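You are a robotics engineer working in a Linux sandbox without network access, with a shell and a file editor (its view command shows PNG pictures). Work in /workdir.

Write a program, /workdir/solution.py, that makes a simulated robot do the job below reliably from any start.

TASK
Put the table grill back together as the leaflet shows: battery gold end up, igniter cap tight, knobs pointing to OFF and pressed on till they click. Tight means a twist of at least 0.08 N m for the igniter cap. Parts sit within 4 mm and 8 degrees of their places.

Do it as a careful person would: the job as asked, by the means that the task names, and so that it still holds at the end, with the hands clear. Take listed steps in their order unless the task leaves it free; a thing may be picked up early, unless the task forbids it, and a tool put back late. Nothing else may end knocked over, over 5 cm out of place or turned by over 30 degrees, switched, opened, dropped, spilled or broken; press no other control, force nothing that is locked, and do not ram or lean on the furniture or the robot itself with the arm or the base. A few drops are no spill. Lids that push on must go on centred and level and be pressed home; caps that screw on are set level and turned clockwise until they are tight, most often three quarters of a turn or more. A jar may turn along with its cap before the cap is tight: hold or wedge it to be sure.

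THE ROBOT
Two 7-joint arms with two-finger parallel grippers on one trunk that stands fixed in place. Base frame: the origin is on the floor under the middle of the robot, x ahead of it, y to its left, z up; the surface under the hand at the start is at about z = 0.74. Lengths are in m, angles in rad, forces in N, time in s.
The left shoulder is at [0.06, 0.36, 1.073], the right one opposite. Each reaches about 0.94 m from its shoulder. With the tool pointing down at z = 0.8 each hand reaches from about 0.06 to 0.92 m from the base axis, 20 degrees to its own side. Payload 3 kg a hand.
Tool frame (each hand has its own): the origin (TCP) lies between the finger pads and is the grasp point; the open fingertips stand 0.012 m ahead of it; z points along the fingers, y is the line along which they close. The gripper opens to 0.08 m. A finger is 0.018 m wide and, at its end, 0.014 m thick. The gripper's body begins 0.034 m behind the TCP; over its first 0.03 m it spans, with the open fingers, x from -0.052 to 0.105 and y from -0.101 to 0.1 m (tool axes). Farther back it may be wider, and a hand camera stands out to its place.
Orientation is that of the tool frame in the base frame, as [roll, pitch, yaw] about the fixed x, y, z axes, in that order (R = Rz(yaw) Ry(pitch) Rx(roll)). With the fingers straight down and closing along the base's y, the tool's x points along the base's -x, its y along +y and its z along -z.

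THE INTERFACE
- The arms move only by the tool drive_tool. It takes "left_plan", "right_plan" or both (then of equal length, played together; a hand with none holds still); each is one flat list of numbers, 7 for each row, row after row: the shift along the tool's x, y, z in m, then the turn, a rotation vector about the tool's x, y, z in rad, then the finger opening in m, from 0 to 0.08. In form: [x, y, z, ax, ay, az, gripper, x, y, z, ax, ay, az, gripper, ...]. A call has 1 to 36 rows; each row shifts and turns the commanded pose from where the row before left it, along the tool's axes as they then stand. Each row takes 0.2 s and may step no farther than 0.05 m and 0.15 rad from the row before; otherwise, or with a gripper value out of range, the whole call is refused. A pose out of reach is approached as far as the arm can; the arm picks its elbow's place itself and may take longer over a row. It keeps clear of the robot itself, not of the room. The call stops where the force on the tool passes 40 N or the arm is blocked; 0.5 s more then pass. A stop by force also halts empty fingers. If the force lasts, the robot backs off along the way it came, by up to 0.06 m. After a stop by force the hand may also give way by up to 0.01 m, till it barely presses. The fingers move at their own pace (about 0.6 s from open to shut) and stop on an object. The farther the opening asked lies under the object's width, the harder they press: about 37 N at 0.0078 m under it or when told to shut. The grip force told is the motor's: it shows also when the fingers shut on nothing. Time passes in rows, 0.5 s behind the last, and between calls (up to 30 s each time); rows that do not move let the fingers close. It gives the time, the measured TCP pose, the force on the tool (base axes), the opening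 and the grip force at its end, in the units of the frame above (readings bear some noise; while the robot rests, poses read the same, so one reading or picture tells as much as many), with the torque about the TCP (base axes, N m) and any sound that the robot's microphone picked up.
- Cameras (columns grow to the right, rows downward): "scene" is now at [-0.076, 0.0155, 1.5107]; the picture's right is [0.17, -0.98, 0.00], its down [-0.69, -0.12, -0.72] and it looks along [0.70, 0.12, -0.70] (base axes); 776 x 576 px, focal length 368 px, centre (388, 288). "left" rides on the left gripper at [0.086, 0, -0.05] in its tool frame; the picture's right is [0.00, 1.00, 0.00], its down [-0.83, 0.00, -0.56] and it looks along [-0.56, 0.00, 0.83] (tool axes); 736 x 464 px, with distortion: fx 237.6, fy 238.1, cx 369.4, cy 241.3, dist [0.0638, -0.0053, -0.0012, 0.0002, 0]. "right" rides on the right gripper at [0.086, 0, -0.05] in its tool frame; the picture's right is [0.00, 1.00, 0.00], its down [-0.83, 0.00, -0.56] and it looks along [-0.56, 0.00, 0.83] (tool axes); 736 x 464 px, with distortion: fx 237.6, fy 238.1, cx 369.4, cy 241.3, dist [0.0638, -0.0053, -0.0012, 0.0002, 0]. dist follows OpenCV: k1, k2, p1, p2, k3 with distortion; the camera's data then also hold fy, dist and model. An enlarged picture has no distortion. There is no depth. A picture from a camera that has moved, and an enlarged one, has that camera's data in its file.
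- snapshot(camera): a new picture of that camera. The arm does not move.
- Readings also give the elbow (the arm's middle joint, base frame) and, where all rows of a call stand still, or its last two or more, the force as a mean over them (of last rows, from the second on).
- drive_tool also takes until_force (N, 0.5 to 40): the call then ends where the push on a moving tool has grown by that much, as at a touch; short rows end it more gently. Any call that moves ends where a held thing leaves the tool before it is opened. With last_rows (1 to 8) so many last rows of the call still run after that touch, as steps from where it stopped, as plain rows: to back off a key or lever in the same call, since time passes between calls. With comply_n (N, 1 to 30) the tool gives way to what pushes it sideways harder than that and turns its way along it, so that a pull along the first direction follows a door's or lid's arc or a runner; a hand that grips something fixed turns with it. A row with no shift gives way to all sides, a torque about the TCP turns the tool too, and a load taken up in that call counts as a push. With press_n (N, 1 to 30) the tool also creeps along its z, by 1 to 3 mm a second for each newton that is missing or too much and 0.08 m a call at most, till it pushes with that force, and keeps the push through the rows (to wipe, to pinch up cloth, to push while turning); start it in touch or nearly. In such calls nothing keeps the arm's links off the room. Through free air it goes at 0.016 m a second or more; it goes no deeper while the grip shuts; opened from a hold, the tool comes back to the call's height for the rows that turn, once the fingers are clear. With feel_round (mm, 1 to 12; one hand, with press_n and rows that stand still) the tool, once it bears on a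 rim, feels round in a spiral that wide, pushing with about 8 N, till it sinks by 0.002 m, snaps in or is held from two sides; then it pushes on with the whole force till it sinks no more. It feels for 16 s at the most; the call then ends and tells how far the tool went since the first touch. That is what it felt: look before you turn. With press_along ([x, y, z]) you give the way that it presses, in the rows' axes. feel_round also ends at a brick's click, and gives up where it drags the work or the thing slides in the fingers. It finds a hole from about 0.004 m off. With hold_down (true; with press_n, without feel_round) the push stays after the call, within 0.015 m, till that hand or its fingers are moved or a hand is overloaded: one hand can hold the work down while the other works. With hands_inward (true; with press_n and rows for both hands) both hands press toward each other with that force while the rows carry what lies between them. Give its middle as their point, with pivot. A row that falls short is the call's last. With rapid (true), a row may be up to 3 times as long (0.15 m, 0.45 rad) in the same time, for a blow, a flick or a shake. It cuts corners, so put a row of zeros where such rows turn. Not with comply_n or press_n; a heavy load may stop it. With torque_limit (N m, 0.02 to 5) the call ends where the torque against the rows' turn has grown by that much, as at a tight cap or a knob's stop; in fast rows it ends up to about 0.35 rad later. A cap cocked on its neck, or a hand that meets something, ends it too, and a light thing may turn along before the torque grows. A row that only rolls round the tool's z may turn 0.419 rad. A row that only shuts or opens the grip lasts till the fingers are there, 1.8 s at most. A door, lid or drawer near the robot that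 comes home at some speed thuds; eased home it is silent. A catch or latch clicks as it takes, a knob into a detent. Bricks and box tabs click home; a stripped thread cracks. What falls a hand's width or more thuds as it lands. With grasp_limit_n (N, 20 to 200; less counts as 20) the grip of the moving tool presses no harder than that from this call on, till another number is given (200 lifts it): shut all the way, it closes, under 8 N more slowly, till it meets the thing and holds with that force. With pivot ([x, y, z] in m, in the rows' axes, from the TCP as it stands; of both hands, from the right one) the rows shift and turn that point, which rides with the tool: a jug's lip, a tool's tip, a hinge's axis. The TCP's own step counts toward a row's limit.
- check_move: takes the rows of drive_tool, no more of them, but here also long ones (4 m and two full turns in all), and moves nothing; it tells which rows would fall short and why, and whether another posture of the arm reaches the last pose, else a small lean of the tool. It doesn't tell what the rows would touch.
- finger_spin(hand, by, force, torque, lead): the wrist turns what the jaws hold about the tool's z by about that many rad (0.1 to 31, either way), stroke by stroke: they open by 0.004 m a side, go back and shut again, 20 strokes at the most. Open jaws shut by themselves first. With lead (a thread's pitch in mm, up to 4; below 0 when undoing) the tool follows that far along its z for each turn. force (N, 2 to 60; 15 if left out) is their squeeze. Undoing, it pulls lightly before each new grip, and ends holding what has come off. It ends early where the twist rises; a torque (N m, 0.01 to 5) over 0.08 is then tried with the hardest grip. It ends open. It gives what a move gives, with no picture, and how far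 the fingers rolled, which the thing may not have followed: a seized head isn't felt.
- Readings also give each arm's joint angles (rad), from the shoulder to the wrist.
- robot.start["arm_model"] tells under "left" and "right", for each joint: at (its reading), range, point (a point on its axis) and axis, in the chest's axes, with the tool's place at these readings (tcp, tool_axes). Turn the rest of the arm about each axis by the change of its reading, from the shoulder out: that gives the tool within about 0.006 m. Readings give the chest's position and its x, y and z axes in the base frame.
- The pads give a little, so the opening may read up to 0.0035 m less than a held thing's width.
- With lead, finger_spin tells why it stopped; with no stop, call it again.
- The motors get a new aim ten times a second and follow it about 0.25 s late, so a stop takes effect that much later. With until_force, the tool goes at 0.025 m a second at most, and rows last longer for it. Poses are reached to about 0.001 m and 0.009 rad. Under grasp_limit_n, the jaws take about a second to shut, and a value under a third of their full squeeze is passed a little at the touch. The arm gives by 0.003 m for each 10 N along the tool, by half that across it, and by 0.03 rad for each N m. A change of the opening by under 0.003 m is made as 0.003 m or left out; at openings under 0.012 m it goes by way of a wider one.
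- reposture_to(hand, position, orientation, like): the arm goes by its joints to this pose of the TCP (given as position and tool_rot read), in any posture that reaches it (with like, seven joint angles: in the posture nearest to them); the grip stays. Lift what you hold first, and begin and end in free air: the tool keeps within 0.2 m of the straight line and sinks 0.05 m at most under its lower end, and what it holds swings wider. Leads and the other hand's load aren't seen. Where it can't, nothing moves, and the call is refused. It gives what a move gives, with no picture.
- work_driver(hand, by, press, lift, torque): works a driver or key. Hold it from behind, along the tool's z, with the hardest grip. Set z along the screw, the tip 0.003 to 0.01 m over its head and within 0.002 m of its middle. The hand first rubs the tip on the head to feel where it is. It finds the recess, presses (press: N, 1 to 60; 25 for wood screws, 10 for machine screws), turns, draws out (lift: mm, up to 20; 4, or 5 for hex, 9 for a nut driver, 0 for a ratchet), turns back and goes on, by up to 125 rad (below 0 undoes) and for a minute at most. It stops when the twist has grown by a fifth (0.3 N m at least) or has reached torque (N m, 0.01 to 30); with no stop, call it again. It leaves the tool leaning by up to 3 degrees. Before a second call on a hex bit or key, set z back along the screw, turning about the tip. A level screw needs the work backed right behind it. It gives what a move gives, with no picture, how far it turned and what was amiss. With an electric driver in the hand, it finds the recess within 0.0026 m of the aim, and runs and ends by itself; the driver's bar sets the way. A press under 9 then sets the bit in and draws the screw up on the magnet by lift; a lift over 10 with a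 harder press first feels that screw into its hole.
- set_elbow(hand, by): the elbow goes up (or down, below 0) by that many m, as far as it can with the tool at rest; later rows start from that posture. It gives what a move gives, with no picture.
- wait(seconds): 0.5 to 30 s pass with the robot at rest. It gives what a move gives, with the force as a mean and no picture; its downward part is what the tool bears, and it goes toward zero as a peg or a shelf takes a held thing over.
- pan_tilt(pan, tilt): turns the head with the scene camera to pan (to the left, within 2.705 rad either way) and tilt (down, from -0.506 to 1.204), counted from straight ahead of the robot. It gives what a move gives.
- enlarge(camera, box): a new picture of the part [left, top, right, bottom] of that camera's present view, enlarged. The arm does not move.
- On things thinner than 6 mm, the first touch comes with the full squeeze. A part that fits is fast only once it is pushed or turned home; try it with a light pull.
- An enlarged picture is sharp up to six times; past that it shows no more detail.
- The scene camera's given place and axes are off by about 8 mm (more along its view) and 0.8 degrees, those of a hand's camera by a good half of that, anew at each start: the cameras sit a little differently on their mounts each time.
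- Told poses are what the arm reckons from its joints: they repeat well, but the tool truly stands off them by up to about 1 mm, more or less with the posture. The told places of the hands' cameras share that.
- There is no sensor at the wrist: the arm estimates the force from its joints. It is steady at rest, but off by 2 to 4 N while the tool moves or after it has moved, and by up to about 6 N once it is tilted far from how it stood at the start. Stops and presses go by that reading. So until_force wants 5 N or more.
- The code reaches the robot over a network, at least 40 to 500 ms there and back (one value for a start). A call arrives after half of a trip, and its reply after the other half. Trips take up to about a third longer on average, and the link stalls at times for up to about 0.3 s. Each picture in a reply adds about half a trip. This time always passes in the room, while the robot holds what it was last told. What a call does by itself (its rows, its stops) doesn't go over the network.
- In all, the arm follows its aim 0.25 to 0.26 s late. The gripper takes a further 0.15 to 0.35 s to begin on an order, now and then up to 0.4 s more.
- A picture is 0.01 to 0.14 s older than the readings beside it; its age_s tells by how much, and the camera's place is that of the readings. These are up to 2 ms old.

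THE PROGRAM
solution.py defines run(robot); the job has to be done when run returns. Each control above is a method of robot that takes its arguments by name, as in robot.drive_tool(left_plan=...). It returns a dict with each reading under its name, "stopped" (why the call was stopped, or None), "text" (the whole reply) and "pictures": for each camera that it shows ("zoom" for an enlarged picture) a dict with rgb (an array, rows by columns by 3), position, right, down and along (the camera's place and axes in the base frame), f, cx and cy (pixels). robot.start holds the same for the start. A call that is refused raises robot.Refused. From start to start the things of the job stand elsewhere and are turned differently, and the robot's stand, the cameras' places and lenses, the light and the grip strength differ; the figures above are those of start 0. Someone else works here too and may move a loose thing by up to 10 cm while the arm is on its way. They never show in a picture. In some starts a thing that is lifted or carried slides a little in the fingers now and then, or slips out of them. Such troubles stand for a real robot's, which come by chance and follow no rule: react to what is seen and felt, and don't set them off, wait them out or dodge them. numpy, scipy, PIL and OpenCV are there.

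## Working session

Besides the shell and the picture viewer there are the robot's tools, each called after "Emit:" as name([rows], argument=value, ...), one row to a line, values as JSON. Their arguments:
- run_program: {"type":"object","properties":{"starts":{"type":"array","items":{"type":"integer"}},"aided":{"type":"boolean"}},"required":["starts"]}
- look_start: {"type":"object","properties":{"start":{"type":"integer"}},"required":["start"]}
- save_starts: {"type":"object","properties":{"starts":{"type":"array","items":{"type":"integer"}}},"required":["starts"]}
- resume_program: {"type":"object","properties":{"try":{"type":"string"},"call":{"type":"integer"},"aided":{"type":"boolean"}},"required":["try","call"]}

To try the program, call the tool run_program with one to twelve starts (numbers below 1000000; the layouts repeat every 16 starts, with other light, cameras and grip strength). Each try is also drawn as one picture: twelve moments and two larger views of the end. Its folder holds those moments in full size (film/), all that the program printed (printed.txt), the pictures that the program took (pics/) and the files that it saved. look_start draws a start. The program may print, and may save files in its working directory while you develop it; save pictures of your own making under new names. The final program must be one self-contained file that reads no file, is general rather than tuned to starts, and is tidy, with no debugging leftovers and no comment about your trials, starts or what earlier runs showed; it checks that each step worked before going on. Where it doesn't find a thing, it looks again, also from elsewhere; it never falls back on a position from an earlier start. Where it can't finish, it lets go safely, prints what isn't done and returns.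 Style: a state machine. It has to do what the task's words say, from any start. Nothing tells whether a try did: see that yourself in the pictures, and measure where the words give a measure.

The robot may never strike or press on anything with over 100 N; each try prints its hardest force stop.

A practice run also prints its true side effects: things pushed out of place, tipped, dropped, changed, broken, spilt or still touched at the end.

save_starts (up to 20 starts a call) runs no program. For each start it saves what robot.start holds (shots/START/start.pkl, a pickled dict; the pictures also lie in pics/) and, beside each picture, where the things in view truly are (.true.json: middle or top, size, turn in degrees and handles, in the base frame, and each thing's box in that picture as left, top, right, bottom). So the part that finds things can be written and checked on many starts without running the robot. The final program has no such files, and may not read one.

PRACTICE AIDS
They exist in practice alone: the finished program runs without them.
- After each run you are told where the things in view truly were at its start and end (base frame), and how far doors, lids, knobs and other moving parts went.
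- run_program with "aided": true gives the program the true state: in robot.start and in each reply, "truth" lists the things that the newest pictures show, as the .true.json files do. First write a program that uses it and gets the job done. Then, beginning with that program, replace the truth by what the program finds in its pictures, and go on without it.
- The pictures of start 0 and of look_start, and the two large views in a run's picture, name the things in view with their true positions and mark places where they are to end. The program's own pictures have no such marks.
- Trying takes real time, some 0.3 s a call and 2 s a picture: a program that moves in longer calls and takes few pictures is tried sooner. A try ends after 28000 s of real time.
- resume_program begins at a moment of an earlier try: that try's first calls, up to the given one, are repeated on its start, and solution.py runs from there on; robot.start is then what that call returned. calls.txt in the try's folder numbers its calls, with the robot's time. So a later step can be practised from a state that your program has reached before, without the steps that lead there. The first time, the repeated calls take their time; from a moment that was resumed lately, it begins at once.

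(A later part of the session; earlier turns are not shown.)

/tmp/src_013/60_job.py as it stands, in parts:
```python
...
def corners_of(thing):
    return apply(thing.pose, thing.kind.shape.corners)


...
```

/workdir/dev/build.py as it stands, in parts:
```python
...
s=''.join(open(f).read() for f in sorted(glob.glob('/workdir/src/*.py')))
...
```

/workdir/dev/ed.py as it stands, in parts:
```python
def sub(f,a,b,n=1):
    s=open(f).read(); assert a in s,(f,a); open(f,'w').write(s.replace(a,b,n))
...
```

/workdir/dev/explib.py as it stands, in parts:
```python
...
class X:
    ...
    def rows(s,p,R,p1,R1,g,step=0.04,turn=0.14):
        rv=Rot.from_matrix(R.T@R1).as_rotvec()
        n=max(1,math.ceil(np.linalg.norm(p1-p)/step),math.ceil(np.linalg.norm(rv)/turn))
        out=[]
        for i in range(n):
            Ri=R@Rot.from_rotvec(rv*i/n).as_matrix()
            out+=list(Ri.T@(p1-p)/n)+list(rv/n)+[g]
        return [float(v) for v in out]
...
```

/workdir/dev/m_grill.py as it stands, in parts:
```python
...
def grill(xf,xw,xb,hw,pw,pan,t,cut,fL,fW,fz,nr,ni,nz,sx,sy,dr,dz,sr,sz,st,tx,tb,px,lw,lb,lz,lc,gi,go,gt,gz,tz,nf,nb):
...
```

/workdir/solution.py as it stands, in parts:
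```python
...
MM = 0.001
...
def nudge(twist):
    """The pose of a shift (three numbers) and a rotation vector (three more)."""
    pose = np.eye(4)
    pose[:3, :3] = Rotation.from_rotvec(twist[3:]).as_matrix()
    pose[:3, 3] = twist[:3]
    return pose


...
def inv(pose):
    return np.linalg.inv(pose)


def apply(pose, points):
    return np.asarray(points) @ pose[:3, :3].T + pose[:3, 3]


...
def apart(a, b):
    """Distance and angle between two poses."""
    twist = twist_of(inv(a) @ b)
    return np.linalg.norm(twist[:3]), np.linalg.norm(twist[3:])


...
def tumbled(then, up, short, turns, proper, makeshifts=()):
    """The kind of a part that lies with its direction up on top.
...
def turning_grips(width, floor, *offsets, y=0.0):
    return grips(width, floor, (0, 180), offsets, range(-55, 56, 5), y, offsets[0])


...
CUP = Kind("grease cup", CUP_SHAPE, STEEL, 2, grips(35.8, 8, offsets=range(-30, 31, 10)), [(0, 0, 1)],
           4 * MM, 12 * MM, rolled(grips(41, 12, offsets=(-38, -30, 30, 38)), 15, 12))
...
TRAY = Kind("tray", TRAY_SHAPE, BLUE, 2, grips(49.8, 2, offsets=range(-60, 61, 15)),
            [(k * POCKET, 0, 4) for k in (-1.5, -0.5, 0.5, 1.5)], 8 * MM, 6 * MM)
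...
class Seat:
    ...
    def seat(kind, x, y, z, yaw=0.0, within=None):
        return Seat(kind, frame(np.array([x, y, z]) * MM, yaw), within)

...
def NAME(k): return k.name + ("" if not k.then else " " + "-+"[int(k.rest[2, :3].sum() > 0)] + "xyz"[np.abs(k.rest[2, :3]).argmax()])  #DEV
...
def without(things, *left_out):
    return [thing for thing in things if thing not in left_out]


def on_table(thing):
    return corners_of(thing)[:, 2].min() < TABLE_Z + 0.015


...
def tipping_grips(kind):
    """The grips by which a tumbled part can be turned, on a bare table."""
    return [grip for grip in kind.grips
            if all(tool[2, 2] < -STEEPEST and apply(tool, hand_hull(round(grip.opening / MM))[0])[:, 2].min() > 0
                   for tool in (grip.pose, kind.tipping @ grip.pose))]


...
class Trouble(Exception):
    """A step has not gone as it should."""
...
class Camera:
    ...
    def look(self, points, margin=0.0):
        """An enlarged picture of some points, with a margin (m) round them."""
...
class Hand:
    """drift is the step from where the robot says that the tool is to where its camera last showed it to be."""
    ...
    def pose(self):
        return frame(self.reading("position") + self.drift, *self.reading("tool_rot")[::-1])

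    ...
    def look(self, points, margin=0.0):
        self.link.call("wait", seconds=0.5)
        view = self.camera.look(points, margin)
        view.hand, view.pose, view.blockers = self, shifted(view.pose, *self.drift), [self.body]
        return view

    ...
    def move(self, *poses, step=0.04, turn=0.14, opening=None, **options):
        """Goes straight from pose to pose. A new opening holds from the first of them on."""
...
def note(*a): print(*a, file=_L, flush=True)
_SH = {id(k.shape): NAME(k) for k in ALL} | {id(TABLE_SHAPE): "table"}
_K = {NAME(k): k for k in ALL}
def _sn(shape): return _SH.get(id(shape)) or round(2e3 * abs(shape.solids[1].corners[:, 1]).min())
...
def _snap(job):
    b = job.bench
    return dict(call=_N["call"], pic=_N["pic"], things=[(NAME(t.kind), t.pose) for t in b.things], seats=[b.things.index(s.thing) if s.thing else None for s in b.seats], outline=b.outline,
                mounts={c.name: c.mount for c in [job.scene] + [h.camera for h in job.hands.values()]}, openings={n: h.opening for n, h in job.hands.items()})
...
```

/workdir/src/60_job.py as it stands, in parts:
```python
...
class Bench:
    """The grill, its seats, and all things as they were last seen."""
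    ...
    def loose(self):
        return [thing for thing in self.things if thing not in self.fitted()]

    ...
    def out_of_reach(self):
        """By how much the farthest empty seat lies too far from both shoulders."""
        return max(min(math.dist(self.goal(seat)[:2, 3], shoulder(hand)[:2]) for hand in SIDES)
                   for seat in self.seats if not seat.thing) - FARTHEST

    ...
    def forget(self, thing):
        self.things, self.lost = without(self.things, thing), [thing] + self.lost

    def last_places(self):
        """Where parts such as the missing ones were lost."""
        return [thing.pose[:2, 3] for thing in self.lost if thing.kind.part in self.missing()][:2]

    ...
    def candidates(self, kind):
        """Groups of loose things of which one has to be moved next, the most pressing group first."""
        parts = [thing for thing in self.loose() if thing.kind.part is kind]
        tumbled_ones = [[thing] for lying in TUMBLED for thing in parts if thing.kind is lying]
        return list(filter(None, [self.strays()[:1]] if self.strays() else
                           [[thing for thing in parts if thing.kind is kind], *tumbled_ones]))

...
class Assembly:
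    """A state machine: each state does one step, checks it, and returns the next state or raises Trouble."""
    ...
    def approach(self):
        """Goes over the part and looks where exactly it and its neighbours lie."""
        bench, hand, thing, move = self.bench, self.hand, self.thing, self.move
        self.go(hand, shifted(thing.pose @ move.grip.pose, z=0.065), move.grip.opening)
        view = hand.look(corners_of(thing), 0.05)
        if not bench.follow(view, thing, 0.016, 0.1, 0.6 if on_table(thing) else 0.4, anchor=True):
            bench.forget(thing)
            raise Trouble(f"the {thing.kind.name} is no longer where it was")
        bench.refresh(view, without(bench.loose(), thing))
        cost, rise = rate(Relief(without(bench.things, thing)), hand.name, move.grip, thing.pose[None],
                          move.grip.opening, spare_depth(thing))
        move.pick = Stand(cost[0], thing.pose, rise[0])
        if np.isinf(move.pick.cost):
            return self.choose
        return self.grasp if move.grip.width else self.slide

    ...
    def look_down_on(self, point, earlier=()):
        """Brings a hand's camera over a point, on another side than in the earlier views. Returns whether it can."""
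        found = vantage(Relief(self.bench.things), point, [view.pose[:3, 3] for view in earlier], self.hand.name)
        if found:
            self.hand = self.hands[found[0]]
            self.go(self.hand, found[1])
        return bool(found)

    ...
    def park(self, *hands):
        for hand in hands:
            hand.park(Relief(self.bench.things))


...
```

View /workdir/pics/t.png

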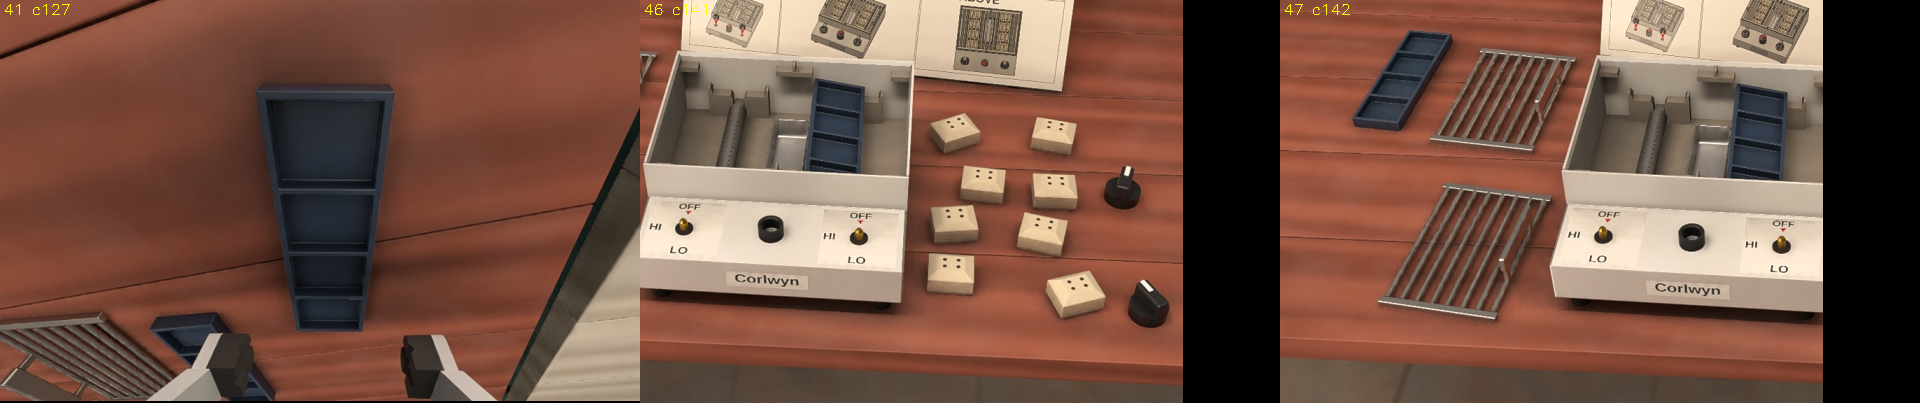

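```bash
cd /workdir; python3 - <<'E'
exec(open('/workdir/dev/ed.py').read())
J='/workdir/src/60_job.py'
sub(J,'''    def last_places(self):
''','''    def hard_to_see(self, thing):
        """Whether a part lies in an unusual way, or was overlooked before where it has now been seen again."""
        return bool(thing.kind.then) or not on_table(thing) or any(
            old.kind is thing.kind and apart(old.pose, thing.pose)[0] < 4 * MM for old in self.lost)

    def last_places(self):
''')
sub(J,"0.6 if on_table(thing) else 0.4, anchor=True","0.42 if bench.hard_to_see(thing) else 0.6, anchor=True")
E
cat > dev/x_tumble.py <<'E'

import random
_X = dict(rnd=None, done=[], samples=[])
def _rnd(self):
    _X["rnd"] = _X["rnd"] or random.Random(int(self.link.robot.start["left_position"][0] * 1e4 + self.link.robot.start["pictures"]["scene"]["position"][0] * 1e8)); return _X["rnd"]
def _chain(target, w, floor, w0, f0, *off):
    e = tumbled(target, (1, 0, 0), 0, 1, turning_grips(w, floor, 5, 8)); u = tumbled(e, (0, 0, 1), 0, 2, turning_grips(w0, f0, *off))
    for k in (e, u): _SH[id(k.shape)] = NAME(k) + "dev"
    return u, e, target
_CH = [_chain(_K["grease cup +y"], 21.8, 66, 35.8, 4, 15, 30), _chain(_K["grease cup -z"], 35.8, 58, 35.8, 4, 15, 30), _chain(_K["tray -z"], 49.8, 116, 49.8, 2, 25, 45)]
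_cand = Bench.candidates
def _cand2(self, kind):
    dev = [t for t in self.loose() if any(t.kind in c[:2] for c in _CH)]
    return [dev] if dev else _cand(self, kind)
Bench.candidates = _cand2
def _sample(self, label, point, n, margin=0.15, **more):
    views = []; rec = dict(label=label, state=_snap(self), views=[], **more)
    for _ in range(n):
        try:
            if self.look_down_on(point, views):
                v = self.hand.look([point], margin); views.append(v); rec["views"].append((v.number, inv(v.told) @ v.pose, [(_sn(a), b) for a, b in v.blockers]))
        except Trouble as t: note("  sample trouble", t)
    note("  SAMPLE", label, [v.number for v in views]); _X["samples"].append(rec); pickle.dump(_X["samples"], open("samples.pkl", "wb")); return rec
_choose0 = Assembly.choose
def _ct(self):
    b, rnd = self.bench, _rnd(self); empty = [s for s in b.seats if not s.thing]; kind = empty[0].kind if empty else None
    if kind in (CUP, TRAY) and kind not in _X["done"] and not self.stale and b.out_of_reach() <= 0 and b.candidates(kind):
        _X["done"].append(kind); chain = rnd.choice(_CH[:2]) if kind is CUP else rnd.choice([_CH[2], None])
        if chain:
            t = min((t for t in b.loose() if t.kind is kind), key=lambda t: t.pose[0, 3]); t.kind, t.pose = chain[0], t.pose @ inv(chain[0].rest); _X["chain"] = (t, chain); note("  CHAOS planned", NAME(chain[2]))
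    if _X.get("chain"):
        t, chain = _X["chain"]
        if t not in b.things: _X["chain"] = None
        elif t.kind is chain[2]:
            _X["chain"] = None; _sample(self, NAME(t.kind), t.pose[:3, 3].copy(), 3, pose=t.pose); b.forget(t); raise Trouble("tumbled for practice")
    return _choose0(self)
_ct.__name__ = "choose"
if TUMBLE: Assembly.choose = _ct
E
cat > dev/x_ingrill.py <<'E'

_drive = Hand.drive; _carry = Assembly.carry
def _d(self, rows, **o):
    job = _X.get("armed")
    if not job or not self.holds or o: return _drive(self, rows, **o)
    P = self.pose; over = []
    for i, r in enumerate(rows):
        P = P @ nudge(np.array(r[:6]))
        if np.abs(apply(inv(job.bench.grill.pose) @ P @ job.held, job.thing.kind.shape.middle)[:2]).max() < 0.12: over.append(i)
    n = max(_rnd(job).choice(over), 1); _X["armed"] = None; w = max(self.width + 0.008, 0.013); _X["path"] = (self.pose, n, len(rows))
    _drive(self, rows[:n - 1] + [r[:6] + [w] for r in rows[n - 1:n + 1]]); note("  CHAOS dropped", job.thing.kind.name, n, len(rows)); _drive(self, [[0] * 6 + [w]] * 2); _drive(self, [[0] * 7]); return False
Hand.drive = _d
def _cy(self):
    b = self.bench; n = sum(bool(s.thing) for s in b.seats); _X.setdefault("k0", _rnd(self).choice([2, 3, 4, 5, 8, 11, 12, 13, 13, 14, 15, 16]))
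    if not self.move.place.seat or n < _X["k0"]: return _carry(self)
    _X["armed"] = self
    try: _carry(self)
    except Trouble: pass
    t = self.thing; t.pose = self.hand.pose @ self.held; self.held = None; b.things = without(b.things, t)
    rec = _sample(self, "in " + NAME(t.kind), apply(b.grill.pose, [0, 0, 0.08]), 3, pose=t.pose, path=_X["path"], real=[i for i, x in enumerate(b.things) if x not in _X.setdefault("fake", [])])
    self.park(*self.hands.values()); v = self.scene.look(corners_of(b.grill), 0.04); rec["scene"] = v.number; pickle.dump(_X["samples"], open("samples.pkl", "wb"))
    t.pose = self.move.place.pose; b.things.append(t); self.seat.thing = t; _X["fake"].append(t); self.unreviewed = []
    return self.finish if len(_X["fake"]) >= 3 else self.choose
_cy.__name__ = "carry"; Assembly.carry = _cy
PATIENCE = 32
E
(echo "TUMBLE = True"; cat dev/x_tumble.py dev/x_ingrill.py) > /tmp/x.py; python3 dev/build.py -x /tmp/x.py; cd /tmp && python3 -c "
exec(open('/workdir/solution.py').read())
for c in _CH: print([(NAME(k),len(tipping_grips(k))) for k in c])"
```

```text
2292 lines
[('grease cup +z', 20), ('grease cup +x', 26), ('grease cup +y', 14)]
[('grease cup +z', 20), ('grease cup +x', 22), ('grease cup -z', 20)]
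[('tray +z', 16), ('tray +x', 8), ('tray -z', 16)]
```

Emit:
run_program(starts=[5060,5061,5062,5063,5064,5065,5066,5067,5068,5069,5070,5071], aided=true)

```text
start 5060: the program ran to its end; ended at 2630 s after 1011 calls; force stops 0; side effects: none; picture: runs/040_start5060/film.png
truly, at the start (base frame, m): table grill middle [0.746, 0.041, 0.788], turned -101.0 degrees; grease cup middle [0.758, -0.332, 0.751], turned -105.0 degrees; burner tube middle [0.688, 0.355, 0.75], turned -84.0 degrees; briquette tray middle [0.927, 0.349, 0.746], turned -102.0 degrees; cooking grate middle [0.676, 0.252, 0.757], turned -97.0 degrees; ceramic briquette middle [0.606, -0.119, 0.752], turned -111.0 degrees; ceramic briquette middle [0.677, -0.134, 0.752], turned -83.0 degrees; ceramic briquette middle [0.742, -0.143, 0.752], turned -98.0 degrees; ceramic briquette middle [0.807, -0.171, 0.752], turned -94.0 degrees; burner tube middle [0.712, 0.424, 0.75], turned -95.0 degrees; briquette tray middle [0.818, 0.495, 0.746], turned -120.0 degrees; cooking grate middle [0.914, 0.232, 0.757], turned -92.0 degrees; ceramic briquette middle [0.6, -0.183, 0.752], turned -112.0 degrees; ceramic briquette middle [0.66, -0.214, 0.752], turned -83.0 degrees; ceramic briquette middle [0.72, -0.213, 0.752], turned -100.0 degrees; ceramic briquette middle [0.828, -0.259, 0.752], turned -115.0 degrees
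truly, at the end (base frame, m): table grill middle [0.746, 0.041, 0.788], turned -101.0 degrees; grease cup middle [0.784, 0.033, 0.779], turned -101.0 degrees; burner tube middle [0.794, 0.09, 0.781], turned -101.0 degrees; briquette tray middle [0.794, 0.089, 0.801], turned -101.0 degrees; cooking grate middle [0.649, 0.148, 0.82], turned -101.0 degrees; ceramic briquette middle [0.715, -0.011, 0.811], turned 79.0 degrees; ceramic briquette middle [0.737, 0.1, 0.811], turned 79.0 degrees; ceramic briquette middle [0.775, 0.093, 0.811], turned -101.0 degrees; ceramic briquette middle [0.753, -0.018, 0.811], turned 78.0 degrees; burner tube middle [0.772, -0.022, 0.781], turned -101.0 degrees; briquette tray middle [0.773, -0.022, 0.801], turned -101.0 degrees; cooking grate middle [0.772, -0.022, 0.845], turned -101.0 degrees; ceramic briquette middle [0.812, 0.086, 0.811], turned 79.0 degrees; ceramic briquette middle [0.851, 0.078, 0.811], turned -101.0 degrees; ceramic briquette middle [0.792, -0.026, 0.811], turned -101.0 degrees; ceramic briquette middle [0.829, -0.034, 0.811], turned -101.0 degrees
choose: tumbled for practice
carry: the grate has not arrived
choose: no grate is in sight
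choose: no grate is in sight
choose: no grate is in sight
choose: no grate is in sight
choose: no grate is in sight
choose: no grate is in sight
Not fitted: grate, battery, igniter cap, knob, knob.

start 5061: the program ran to its end; ended at 1376 s after 580 calls; force stops 0; side effects: none; picture: runs/040_start5061/film.png
truly, at the start (base frame, m): table grill middle [0.713, 0.092, 0.788], turned -92.0 degrees; grease cup middle [0.837, -0.267, 0.751], turned -84.0 degrees; burner tube middle [0.684, 0.41, 0.75], turned -79.0 degrees; briquette tray middle [0.913, 0.429, 0.746], turned -97.0 degrees; cooking grate middle [0.667, 0.305, 0.757], turned -98.0 degrees; ceramic briquette middle [0.633, -0.063, 0.752], turned -93.0 degrees; ceramic briquette middle [0.696, -0.068, 0.752], turned -83.0 degrees; ceramic briquette middle [0.751, -0.098, 0.752], turned -97.0 degrees; ceramic briquette middle [0.827, -0.073, 0.752], turned -63.0 degrees; burner tube middle [0.739, 0.483, 0.75], turned -100.0 degrees; briquette tray middle [0.793, 0.564, 0.746], turned -106.0 degrees; cooking grate middle [0.887, 0.315, 0.757], turned -97.0 degrees; ceramic briquette middle [0.613, -0.172, 0.752], turned -71.0 degrees; ceramic briquette middle [0.686, -0.149, 0.752], turned -104.0 degrees; ceramic briquette middle [0.745, -0.165, 0.752], turned -91.0 degrees; ceramic briquette middle [0.827, -0.173, 0.752], turned -103.0 degrees
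truly, at the end (base frame, m): table grill middle [0.713, 0.092, 0.788], turned -92.0 degrees; grease cup middle [0.751, 0.091, 0.779], turned -92.0 degrees; burner tube middle [0.749, 0.035, 0.781], turned -92.0 degrees; briquette tray middle [0.749, 0.034, 0.801], turned -93.0 degrees; cooking grate middle [0.727, 0.17, 0.853], turned -93.0 degrees; ceramic briquette middle [0.729, 0.035, 0.811], turned 87.0 degrees; ceramic briquette middle [0.733, 0.149, 0.811], turned 88.0 degrees; ceramic briquette middle [0.694, 0.15, 0.811], turned 88.0 degrees; ceramic briquette middle [0.772, 0.147, 0.811], turned 88.0 degrees; burner tube middle [0.752, 0.147, 0.781], turned -92.0 degrees; briquette tray middle [0.753, 0.148, 0.801], turned -92.0 degrees; cooking grate middle [0.787, 0.205, 0.859], turned 137.0 degrees; ceramic briquette middle [0.81, 0.146, 0.811], turned 88.0 degrees; ceramic briquette middle [0.805, 0.032, 0.811], turned -92.0 degrees; ceramic briquette middle [0.692, 0.036, 0.811], turned 87.0 degrees; ceramic briquette middle [0.767, 0.033, 0.811], turned -93.0 degrees
choose: tumbled for practice
choose: there is no way to move the grease cup
choose: there is no way to move the grease cup
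Not fitted: igniter cap, knob, knob.

start 5062: the program ran to its end; ended at 1375 s after 662 calls; force stops 0; side effects: none; picture: runs/040_start5062/film.png
truly, at the start (base frame, m): table grill middle [0.787, -0.01, 0.788], turned -90.0 degrees; grease cup middle [0.867, -0.298, 0.751], turned -77.0 degrees; burner tube middle [0.709, 0.356, 0.75], turned -94.0 degrees; briquette tray middle [0.907, 0.348, 0.746], turned -90.0 degrees; cooking grate middle [0.701, 0.213, 0.757], turned -96.0 degrees; ceramic briquette middle [0.659, -0.174, 0.752], turned -95.0 degrees; ceramic briquette middle [0.618, -0.088, 0.752], turned -85.0 degrees; ceramic briquette middle [0.779, -0.175, 0.752], turned -80.0 degrees; ceramic briquette middle [0.897, -0.191, 0.752], turned -56.0 degrees; burner tube middle [0.719, 0.408, 0.75], turned -89.0 degrees; briquette tray middle [0.803, 0.475, 0.746], turned -104.0 degrees; cooking grate middle [0.911, 0.233, 0.757], turned -92.0 degrees; ceramic briquette middle [0.609, -0.258, 0.752], turned -84.0 degrees; ceramic briquette middle [0.676, -0.238, 0.752], turned -98.0 degrees; ceramic briquette middle [0.835, -0.196, 0.752], turned -90.0 degrees; ceramic briquette middle [0.761, -0.254, 0.752], turned -102.0 degrees
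truly, at the end (base frame, m): table grill middle [0.787, -0.01, 0.788], turned -90.0 degrees; grease cup middle [0.826, -0.01, 0.779], turned -90.0 degrees; burner tube middle [0.824, 0.046, 0.781], turned -90.0 degrees; briquette tray middle [0.824, -0.067, 0.801], turned -90.0 degrees; cooking grate middle [0.825, 0.046, 0.845], turned 90.0 degrees; ceramic briquette middle [0.844, 0.047, 0.811], turned -91.0 degrees; ceramic briquette middle [0.882, 0.046, 0.811], turned -91.0 degrees; ceramic briquette middle [0.766, 0.047, 0.811], turned 90.0 degrees; ceramic briquette middle [0.766, -0.068, 0.811], turned -90.0 degrees; burner tube middle [0.825, -0.067, 0.781], turned -90.0 degrees; briquette tray middle [0.825, 0.047, 0.801], turned -90.0 degrees; cooking grate middle [0.825, -0.067, 0.845], turned -90.0 degrees; ceramic briquette middle [0.883, -0.067, 0.811], turned 90.0 degrees; ceramic briquette middle [0.806, 0.046, 0.811], turned 90.0 degrees; ceramic briquette middle [0.804, -0.067, 0.811], turned -90.0 degrees; ceramic briquette middle [0.844, -0.067, 0.811], turned 90.0 degrees
choose: tumbled for practice
choose: there is no way to move the grease cup
grasp: the burner is not between the fingers
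Not fitted: knob.

start 5063: the program ran to its end; ended at 1783 s after 827 calls; force stops 0; side effects: tg igniter on the floor; tg knob2 is still touched; picture: runs/040_start5063/film.png
truly, at the start (base frame, m): table grill middle [0.709, 0.08, 0.788], turned -86.0 degrees; grease cup middle [0.805, -0.287, 0.751], turned -99.0 degrees; burner tube middle [0.672, 0.411, 0.75], turned -85.0 degrees; briquette tray middle [0.855, 0.411, 0.746], turned -91.0 degrees; cooking grate middle [0.656, 0.302, 0.757], turned -94.0 degrees; ceramic briquette middle [0.617, -0.102, 0.752], turned -77.0 degrees; ceramic briquette middle [0.675, -0.117, 0.752], turned -85.0 degrees; ceramic briquette middle [0.758, -0.091, 0.752], turned -97.0 degrees; ceramic briquette middle [0.849, -0.127, 0.752], turned -102.0 degrees; burner tube middle [0.685, 0.505, 0.75], turned -61.0 degrees; briquette tray middle [0.912, 0.517, 0.746], turned -97.0 degrees; cooking grate middle [0.856, 0.299, 0.757], turned -93.0 degrees; ceramic briquette middle [0.605, -0.164, 0.752], turned -80.0 degrees; ceramic briquette middle [0.682, -0.198, 0.752], turned -73.0 degrees; ceramic briquette middle [0.757, -0.157, 0.752], turned -86.0 degrees; ceramic briquette middle [0.846, -0.208, 0.752], turned -76.0 degrees
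truly, at the end (base frame, m): table grill middle [0.709, 0.08, 0.788], turned -86.0 degrees; grease cup middle [0.748, 0.082, 0.779], turned 93.0 degrees; burner tube middle [0.742, 0.139, 0.781], turned -86.0 degrees; briquette tray middle [0.743, 0.139, 0.801], turned 94.0 degrees; cooking grate middle [0.744, 0.139, 0.845], turned 94.0 degrees; ceramic briquette middle [0.722, 0.137, 0.811], turned 94.0 degrees; ceramic briquette middle [0.73, 0.024, 0.811], turned 95.0 degrees; ceramic briquette middle [0.685, 0.135, 0.811], turned 94.0 degrees; ceramic briquette middle [0.762, 0.14, 0.811], turned -86.0 degrees; burner tube middle [0.75, 0.026, 0.781], turned -86.0 degrees; briquette tray middle [0.75, 0.025, 0.801], turned -86.0 degrees; cooking grate middle [0.75, 0.025, 0.845], turned -86.0 degrees; ceramic briquette middle [0.8, 0.143, 0.811], turned -86.0 degrees; ceramic briquette middle [0.77, 0.028, 0.811], turned -86.0 degrees; ceramic briquette middle [0.693, 0.021, 0.811], turned 93.0 degrees; ceramic briquette middle [0.808, 0.031, 0.811], turned -86.0 degrees
choose: tumbled for practice
carry: the grease cup has slipped in the fingers
grasp: the tray has not come along
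check_spot: the tray is not where it was let go
choose: there is no way to move the tray
choose: there is no way to move the tray
check_spot: the tray is not where it was let go
approach: the briquette is no longer where it was
check_spot: the briquette is not where it was let go
The grill is put together.

start 5064: the program ran to its end; ended at 770 s after 340 calls; force stops 0; side effects: none; picture: runs/040_start5064/film.png
truly, at the start (base frame, m): table grill middle [0.726, 0.081, 0.788], turned -88.0 degrees; grease cup middle [0.834, -0.205, 0.751], turned -95.0 degrees; burner tube middle [0.638, 0.439, 0.75], turned -92.0 degrees; briquette tray middle [0.855, 0.452, 0.746], turned -97.0 degrees; cooking grate middle [0.636, 0.332, 0.757], turned -89.0 degrees; ceramic briquette middle [0.602, -0.096, 0.752], turned -95.0 degrees; ceramic briquette middle [0.683, -0.085, 0.752], turned -76.0 degrees; ceramic briquette middle [0.768, -0.073, 0.752], turned -93.0 degrees; ceramic briquette middle [0.853, -0.075, 0.752], turned -105.0 degrees; burner tube middle [0.671, 0.511, 0.75], turned -99.0 degrees; briquette tray middle [0.862, 0.568, 0.746], turned -104.0 degrees; cooking grate middle [0.85, 0.331, 0.757], turned -99.0 degrees; ceramic briquette middle [0.596, -0.158, 0.752], turned -101.0 degrees; ceramic briquette middle [0.655, -0.165, 0.752], turned -72.0 degrees; ceramic briquette middle [0.758, -0.141, 0.752], turned -78.0 degrees; ceramic briquette middle [0.835, -0.141, 0.752], turned -79.0 degrees
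truly, at the end (base frame, m): table grill middle [0.726, 0.081, 0.788], turned -88.0 degrees; grease cup middle [0.765, 0.084, 0.779], turned 92.0 degrees; burner tube middle [0.761, 0.139, 0.781], turned -88.0 degrees; briquette tray middle [0.762, 0.144, 0.805], turned -87.0 degrees; cooking grate middle [0.636, 0.332, 0.757], turned -89.0 degrees; ceramic briquette middle [0.602, -0.096, 0.752], turned -95.0 degrees; ceramic briquette middle [0.683, -0.085, 0.752], turned -76.0 degrees; ceramic briquette middle [0.768, -0.073, 0.752], turned -93.0 degrees; ceramic briquette middle [0.853, -0.075, 0.752], turned -105.0 degrees; burner tube middle [0.765, 0.026, 0.781], turned -88.0 degrees; briquette tray middle [0.803, 0.229, 0.746], turned -94.0 degrees; cooking grate middle [0.85, 0.331, 0.757], turned -99.0 degrees; ceramic briquette middle [0.596, -0.158, 0.752], turned -101.0 degrees; ceramic briquette middle [0.818, -0.001, 0.78], turned 92.0 degrees; ceramic briquette middle [0.757, -0.139, 0.752], turned -78.0 degrees; ceramic briquette middle [0.835, -0.141, 0.752], turned -79.0 degrees
choose: tumbled for practice
aim: the grease cup cannot be put in as it is held now
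aim: the grease cup cannot be put in as it is held now
check_spot: the tray is not where it was let go
Not fitted: briquette, briquette, briquette, briquette, briquette, briquette, briquette, grate, grate, battery, igniter cap, knob, knob.

start 5065: the program ran to its end; ended at 1323 s after 596 calls; force stops 0; side effects: none; picture: runs/040_start5065/film.png
truly, at the start (base frame, m): table grill middle [0.705, 0.201, 0.788], turned -87.0 degrees; grease cup middle [0.849, -0.147, 0.751], turned -93.0 degrees; burner tube middle [0.612, 0.508, 0.75], turned -79.0 degrees; briquette tray middle [0.794, 0.528, 0.746], turned -84.0 degrees; cooking grate middle [0.636, 0.413, 0.757], turned -83.0 degrees; ceramic briquette middle [0.622, 0.026, 0.752], turned -101.0 degrees; ceramic briquette middle [0.682, 0.011, 0.752], turned -75.0 degrees; ceramic briquette middle [0.763, 0.008, 0.752], turned -107.0 degrees; ceramic briquette middle [0.854, 0.026, 0.752], turned -111.0 degrees; burner tube middle [0.616, 0.559, 0.75], turned -85.0 degrees; briquette tray middle [0.706, 0.65, 0.746], turned -106.0 degrees; cooking grate middle [0.828, 0.42, 0.757], turned -82.0 degrees; ceramic briquette middle [0.621, -0.043, 0.752], turned -93.0 degrees; ceramic briquette middle [0.707, -0.08, 0.752], turned -79.0 degrees; ceramic briquette middle [0.763, -0.056, 0.752], turned -78.0 degrees; ceramic briquette middle [0.862, -0.053, 0.752], turned -94.0 degrees
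truly, at the end (base frame, m): table grill middle [0.705, 0.201, 0.788], turned -87.0 degrees; grease cup middle [0.743, 0.203, 0.779], turned -87.0 degrees; burner tube middle [0.74, 0.261, 0.781], turned -86.0 degrees; briquette tray middle [0.741, 0.26, 0.801], turned 94.0 degrees; cooking grate middle [0.74, 0.261, 0.845], turned 94.0 degrees; ceramic briquette middle [0.721, 0.258, 0.811], turned -86.0 degrees; ceramic briquette middle [0.765, 0.149, 0.811], turned -87.0 degrees; ceramic briquette middle [0.797, 0.264, 0.811], turned -86.0 degrees; ceramic briquette middle [0.759, 0.262, 0.811], turned -86.0 degrees; burner tube middle [0.746, 0.147, 0.781], turned -86.0 degrees; briquette tray middle [0.747, 0.147, 0.801], turned -86.0 degrees; cooking grate middle [0.747, 0.146, 0.845], turned -87.0 degrees; ceramic briquette middle [0.688, 0.144, 0.811], turned 94.0 degrees; ceramic briquette middle [0.805, 0.151, 0.811], turned -87.0 degrees; ceramic briquette middle [0.684, 0.257, 0.811], turned 94.0 degrees; ceramic briquette middle [0.727, 0.146, 0.811], turned -87.0 degrees
choose: tumbled for practice
grasp: something is in the way beside the tray
Not fitted: knob.

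start 5066: the program ran to its end; ended at 1121 s after 564 calls; force stops 0; side effects: none; picture: runs/040_start5066/film.png
truly, at the start (base frame, m): table grill middle [0.74, 0.19, 0.788], turned -89.0 degrees; grease cup middle [0.821, -0.154, 0.751], turned -98.0 degrees; burner tube middle [0.58, 0.506, 0.75], turned -89.0 degrees; briquette tray middle [0.791, 0.554, 0.746], turned -86.0 degrees; cooking grate middle [0.625, 0.388, 0.757], turned -83.0 degrees; ceramic briquette middle [0.587, 0.011, 0.752], turned -107.0 degrees; ceramic briquette middle [0.662, -0.007, 0.752], turned -55.0 degrees; ceramic briquette middle [0.753, 0.01, 0.752], turned -103.0 degrees; ceramic briquette middle [0.866, 0.025, 0.752], turned -77.0 degrees; burner tube middle [0.577, 0.578, 0.75], turned -76.0 degrees; briquette tray middle [0.668, 0.689, 0.746], turned -104.0 degrees; cooking grate middle [0.838, 0.435, 0.757], turned -71.0 degrees; ceramic briquette middle [0.603, -0.073, 0.752], turned -95.0 degrees; ceramic briquette middle [0.66, -0.079, 0.752], turned -90.0 degrees; ceramic briquette middle [0.751, -0.077, 0.752], turned -76.0 degrees; ceramic briquette middle [0.817, -0.066, 0.752], turned -75.0 degrees
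truly, at the end (base frame, m): table grill middle [0.74, 0.19, 0.788], turned -89.0 degrees; grease cup middle [0.777, 0.19, 0.779], turned 92.0 degrees; burner tube middle [0.78, 0.134, 0.781], turned -89.0 degrees; briquette tray middle [0.776, 0.247, 0.801], turned -89.0 degrees; cooking grate middle [0.78, 0.135, 0.845], turned -89.0 degrees; ceramic briquette middle [0.797, 0.135, 0.811], turned -88.0 degrees; ceramic briquette middle [0.719, 0.133, 0.811], turned 91.0 degrees; ceramic briquette middle [0.758, 0.246, 0.811], turned 92.0 degrees; ceramic briquette middle [0.78, 0.186, 0.8], turned 77.0 degrees; burner tube middle [0.775, 0.247, 0.781], turned -89.0 degrees; briquette tray middle [0.778, 0.134, 0.801], turned -89.0 degrees; cooking grate middle [0.772, 0.254, 0.854], turned 73.0 degrees; ceramic briquette middle [0.836, 0.136, 0.811], turned -87.0 degrees; ceramic briquette middle [0.718, 0.246, 0.811], turned -88.0 degrees; ceramic briquette middle [0.833, 0.248, 0.811], turned -88.0 degrees; ceramic briquette middle [0.757, 0.134, 0.811], turned -89.0 degrees
choose: tumbled for practice
approach: the burner is no longer where it was
Not fitted: battery, igniter cap, knob, knob.

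start 5067: the program ran to its end; ended at 825 s after 377 calls; force stops 0; side effects: none; picture: runs/040_start5067/film.png
truly, at the start (base frame, m): table grill middle [0.75, 0.093, 0.788], turned -89.0 degrees; grease cup middle [0.772, -0.293, 0.751], turned -81.0 degrees; burner tube middle [0.688, 0.396, 0.75], turned -93.0 degrees; briquette tray middle [0.866, 0.413, 0.746], turned -91.0 degrees; cooking grate middle [0.672, 0.305, 0.757], turned -87.0 degrees; ceramic briquette middle [0.624, -0.072, 0.752], turned -80.0 degrees; ceramic briquette middle [0.681, -0.087, 0.752], turned -84.0 degrees; ceramic briquette middle [0.749, -0.083, 0.752], turned -104.0 degrees; ceramic briquette middle [0.845, -0.137, 0.752], turned -79.0 degrees; burner tube middle [0.68, 0.458, 0.75], turned -102.0 degrees; briquette tray middle [0.91, 0.515, 0.746], turned -117.0 degrees; cooking grate middle [0.894, 0.297, 0.757], turned -87.0 degrees; ceramic briquette middle [0.589, -0.138, 0.752], turned -56.0 degrees; ceramic briquette middle [0.657, -0.155, 0.752], turned -88.0 degrees; ceramic briquette middle [0.745, -0.154, 0.752], turned -121.0 degrees; ceramic briquette middle [0.835, -0.201, 0.752], turned -104.0 degrees
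truly, at the end (base frame, m): table grill middle [0.75, 0.093, 0.788], turned -89.0 degrees; grease cup middle [0.788, 0.094, 0.779], turned 91.0 degrees; burner tube middle [0.788, 0.151, 0.781], turned -89.0 degrees; briquette tray middle [0.787, 0.151, 0.801], turned 91.0 degrees; cooking grate middle [0.672, 0.305, 0.757], turned -87.0 degrees; ceramic briquette middle [0.624, -0.072, 0.752], turned -80.0 degrees; ceramic briquette middle [0.681, -0.087, 0.752], turned -84.0 degrees; ceramic briquette middle [0.749, -0.083, 0.752], turned -104.0 degrees; ceramic briquette middle [0.845, -0.137, 0.752], turned -79.0 degrees; burner tube middle [0.788, 0.037, 0.781], turned -89.0 degrees; briquette tray middle [0.788, 0.038, 0.801], turned -89.0 degrees; cooking grate middle [0.894, 0.297, 0.757], turned -87.0 degrees; ceramic briquette middle [0.845, 0.039, 0.811], turned -89.0 degrees; ceramic briquette middle [0.8, 0.028, 0.819], turned -88.0 degrees; ceramic briquette middle [0.745, -0.154, 0.752], turned -121.0 degrees; ceramic briquette middle [0.835, -0.201, 0.752], turned -104.0 degrees
choose: tumbled for practice
choose: tumbled for practice
Not fitted: briquette, briquette, briquette, briquette, briquette, briquette, grate, grate, battery, igniter cap, knob, knob.

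start 5068: the program ran to its end; ended at 1585 s after 686 calls; force stops 0; side effects: none; picture: runs/040_start5068/film.png
truly, at the start (base frame, m): table grill middle [0.759, 0.132, 0.788], turned -102.0 degrees; grease cup middle [0.886, -0.22, 0.751], turned -87.0 degrees; burner tube middle [0.673, 0.441, 0.75], turned -88.0 degrees; briquette tray middle [0.848, 0.481, 0.746], turned -92.0 degrees; cooking grate middle [0.636, 0.343, 0.757], turned -88.0 degrees; ceramic briquette middle [0.632, -0.069, 0.752], turned -96.0 degrees; ceramic briquette middle [0.691, -0.055, 0.752], turned -82.0 degrees; ceramic briquette middle [0.761, -0.054, 0.752], turned -73.0 degrees; ceramic briquette middle [0.825, -0.059, 0.752], turned -71.0 degrees; burner tube middle [0.633, 0.484, 0.75], turned -82.0 degrees; briquette tray middle [0.767, 0.612, 0.746], turned -79.0 degrees; cooking grate middle [0.823, 0.359, 0.757], turned -80.0 degrees; ceramic briquette middle [0.622, -0.138, 0.752], turned -86.0 degrees; ceramic briquette middle [0.702, -0.133, 0.752], turned -51.0 degrees; ceramic briquette middle [0.76, -0.113, 0.752], turned -88.0 degrees; ceramic briquette middle [0.904, -0.085, 0.752], turned -115.0 degrees
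truly, at the end (base frame, m): table grill middle [0.759, 0.132, 0.788], turned -102.0 degrees; grease cup middle [0.797, 0.124, 0.779], turned -102.0 degrees; burner tube middle [0.808, 0.18, 0.781], turned -102.0 degrees; briquette tray middle [0.784, 0.069, 0.801], turned -102.0 degrees; cooking grate middle [0.75, 0.133, 0.848], turned -98.0 degrees; ceramic briquette middle [0.842, 0.057, 0.811], turned -101.0 degrees; ceramic briquette middle [0.729, 0.081, 0.811], turned -101.0 degrees; ceramic briquette middle [0.752, 0.192, 0.811], turned 79.0 degrees; ceramic briquette middle [0.765, 0.074, 0.811], turned -101.0 degrees; burner tube middle [0.784, 0.068, 0.781], turned -102.0 degrees; briquette tray middle [0.808, 0.179, 0.801], turned 78.0 degrees; cooking grate middle [0.823, 0.359, 0.757], turned -80.0 degrees; ceramic briquette middle [0.865, 0.167, 0.811], turned -102.0 degrees; ceramic briquette middle [0.827, 0.175, 0.811], turned 78.0 degrees; ceramic briquette middle [0.804, 0.066, 0.811], turned -101.0 degrees; ceramic briquette middle [0.746, 0.145, 0.806], turned -147.0 degrees
choose: tumbled for practice
approach: the grease cup is no longer where it was
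choose: tumbled for practice
grasp: the briquette has not come along
Not fitted: grate, battery, igniter cap, knob, knob.

start 5069: the program ran to its end; ended at 1343 s after 646 calls; force stops 1, the hardest at 40 N; side effects: none; picture: runs/040_start5069/film.png
truly, at the start (base frame, m): table grill middle [0.784, 0.116, 0.788], turned -72.0 degrees; grease cup middle [0.937, -0.235, 0.751], turned -107.0 degrees; burner tube middle [0.658, 0.438, 0.75], turned -77.0 degrees; briquette tray middle [0.849, 0.468, 0.746], turned -86.0 degrees; cooking grate middle [0.668, 0.328, 0.757], turned -85.0 degrees; ceramic briquette middle [0.638, -0.074, 0.752], turned -80.0 degrees; ceramic briquette middle [0.709, -0.09, 0.752], turned -91.0 degrees; ceramic briquette middle [0.795, -0.077, 0.752], turned -82.0 degrees; ceramic briquette middle [0.894, -0.076, 0.752], turned -58.0 degrees; burner tube middle [0.674, 0.493, 0.75], turned -86.0 degrees; briquette tray middle [0.837, 0.584, 0.746], turned -108.0 degrees; cooking grate middle [0.851, 0.35, 0.757], turned -95.0 degrees; ceramic briquette middle [0.633, -0.158, 0.752], turned -85.0 degrees; ceramic briquette middle [0.729, -0.149, 0.752], turned -87.0 degrees; ceramic briquette middle [0.802, -0.146, 0.752], turned -78.0 degrees; ceramic briquette middle [0.886, -0.163, 0.752], turned -70.0 degrees
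truly, at the end (base frame, m): table grill middle [0.784, 0.116, 0.788], turned -72.0 degrees; grease cup middle [0.82, 0.128, 0.779], turned -72.0 degrees; burner tube middle [0.802, 0.182, 0.781], turned -72.0 degrees; briquette tray middle [0.802, 0.182, 0.801], turned -72.0 degrees; cooking grate middle [0.836, 0.073, 0.845], turned -72.0 degrees; ceramic briquette middle [0.856, 0.081, 0.811], turned -72.0 degrees; ceramic briquette middle [0.856, 0.199, 0.811], turned -73.0 degrees; ceramic briquette middle [0.748, 0.163, 0.811], turned 108.0 degrees; ceramic briquette middle [0.783, 0.175, 0.811], turned 108.0 degrees; burner tube middle [0.837, 0.074, 0.781], turned -72.0 degrees; briquette tray middle [0.837, 0.075, 0.801], turned -72.0 degrees; cooking grate middle [0.802, 0.181, 0.845], turned 108.0 degrees; ceramic briquette middle [0.893, 0.093, 0.811], turned -72.0 degrees; ceramic briquette middle [0.82, 0.187, 0.811], turned -72.0 degrees; ceramic briquette middle [0.782, 0.056, 0.811], turned -73.0 degrees; ceramic briquette middle [0.818, 0.068, 0.811], turned -72.0 degrees
choose: tumbled for practice
The grill is put together.

start 5070: the program ran to its end; ended at 1424 s after 621 calls; force stops 0; side effects: none; picture: runs/040_start5070/film.png
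truly, at the start (base frame, m): table grill middle [0.726, 0.216, 0.788], turned -84.0 degrees; grease cup middle [0.821, -0.128, 0.751], turned -89.0 degrees; burner tube middle [0.63, 0.493, 0.75], turned -81.0 degrees; briquette tray middle [0.809, 0.565, 0.746], turned -89.0 degrees; cooking grate middle [0.613, 0.397, 0.757], turned -82.0 degrees; ceramic briquette middle [0.628, 0.044, 0.752], turned -124.0 degrees; ceramic briquette middle [0.698, 0.021, 0.752], turned -68.0 degrees; ceramic briquette middle [0.762, 0.065, 0.752], turned -79.0 degrees; ceramic briquette middle [0.888, 0.07, 0.752], turned -96.0 degrees; burner tube middle [0.599, 0.543, 0.75], turned -87.0 degrees; briquette tray middle [0.734, 0.68, 0.746], turned -90.0 degrees; cooking grate middle [0.853, 0.442, 0.757], turned -68.0 degrees; ceramic briquette middle [0.626, -0.075, 0.752], turned -85.0 degrees; ceramic briquette middle [0.69, -0.041, 0.752], turned -85.0 degrees; ceramic briquette middle [0.835, 0.043, 0.752], turned -85.0 degrees; ceramic briquette middle [0.865, -0.049, 0.752], turned -60.0 degrees
truly, at the end (base frame, m): table grill middle [0.726, 0.216, 0.788], turned -84.0 degrees; grease cup middle [0.764, 0.221, 0.779], turned -83.0 degrees; burner tube middle [0.758, 0.276, 0.781], turned -83.0 degrees; briquette tray middle [0.759, 0.276, 0.801], turned 96.0 degrees; cooking grate middle [0.613, 0.397, 0.757], turned -82.0 degrees; ceramic briquette middle [0.75, 0.162, 0.811], turned 96.0 degrees; ceramic briquette middle [0.815, 0.283, 0.811], turned -84.0 degrees; ceramic briquette middle [0.789, 0.166, 0.811], turned 95.0 degrees; ceramic briquette middle [0.787, 0.123, 0.784], turned 3.0 degrees; burner tube middle [0.771, 0.163, 0.781], turned -83.0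 degrees; briquette tray middle [0.77, 0.164, 0.801], turned -84.0 degrees; cooking grate middle [0.745, 0.282, 0.85], turned -100.0 degrees; ceramic briquette middle [0.828, 0.17, 0.811], turned -82.0 degrees; ceramic briquette middle [0.701, 0.271, 0.811], turned 97.0 degrees; ceramic briquette middle [0.724, 0.116, 0.788], turned 101.0 degrees; ceramic briquette middle [0.711, 0.158, 0.811], turned -84.0 degrees
choose: tumbled for practice
rake: something is in the way behind the briquette
Not fitted: grate, battery, igniter cap, knob, knob.

start 5071: the program ran to its end; ended at 1433 s after 645 calls; force stops 0; side effects: none; picture: runs/040_start5071/film.png
truly, at the start (base frame, m): table grill middle [0.709, 0.092, 0.788], turned -89.0 degrees; grease cup middle [0.807, -0.272, 0.751], turned -84.0 degrees; burner tube middle [0.701, 0.417, 0.75], turned -109.0 degrees; briquette tray middle [0.88, 0.418, 0.746], turned -85.0 degrees; cooking grate middle [0.675, 0.308, 0.757], turned -86.0 degrees; ceramic briquette middle [0.595, -0.099, 0.752], turned -92.0 degrees; ceramic briquette middle [0.679, -0.078, 0.752], turned -70.0 degrees; ceramic briquette middle [0.751, -0.092, 0.752], turned -106.0 degrees; ceramic briquette middle [0.873, -0.085, 0.752], turned -57.0 degrees; burner tube middle [0.685, 0.487, 0.75], turned -85.0 degrees; briquette tray middle [0.824, 0.565, 0.746], turned -104.0 degrees; cooking grate middle [0.871, 0.29, 0.757], turned -87.0 degrees; ceramic briquette middle [0.623, -0.163, 0.752], turned -93.0 degrees; ceramic briquette middle [0.686, -0.168, 0.752], turned -83.0 degrees; ceramic briquette middle [0.752, -0.175, 0.752], turned -116.0 degrees; ceramic briquette middle [0.819, -0.152, 0.752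], turned -113.0 degrees
truly, at the end (base frame, m): table grill middle [0.709, 0.092, 0.788], turned -89.0 degrees; grease cup middle [0.747, 0.092, 0.779], turned 90.0 degrees; burner tube middle [0.747, 0.035, 0.781], turned -89.0 degrees; briquette tray middle [0.748, 0.035, 0.801], turned -89.0 degrees; cooking grate middle [0.675, 0.308, 0.757], turned -86.0 degrees; ceramic briquette middle [0.688, 0.148, 0.811], turned 91.0 degrees; ceramic briquette middle [0.728, 0.035, 0.811], turned 90.0 degrees; ceramic briquette middle [0.725, 0.097, 0.802], turned 140.0 degrees; ceramic briquette middle [0.765, 0.148, 0.811], turned 91.0 degrees; burner tube middle [0.746, 0.15, 0.781], turned -89.0 degrees; briquette tray middle [0.746, 0.149, 0.801], turned -89.0 degrees; cooking grate middle [0.748, 0.035, 0.845], turned -89.0 degrees; ceramic briquette middle [0.689, 0.035, 0.811], turned -89.0 degrees; ceramic briquette middle [0.805, 0.15, 0.811], turned -89.0 degrees; ceramic briquette middle [0.805, 0.036, 0.811], turned -90.0 degrees; ceramic briquette middle [0.766, 0.036, 0.811], turned -89.0 degrees
grasp: the grease cup has not come along
approach: the grease cup is no longer where it was
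carry: the grease cup has slipped in the fingers
approach: the grease cup is no longer where it was
approach: the grease cup is no longer where it was
approach: the tray is no longer where it was
carry: the tray has not arrived
approach: the tray is no longer where it was
carry: the tray has not arrived
grasp: the briquette has not come along
Not fitted: grate, battery, igniter cap, knob, knob.
```

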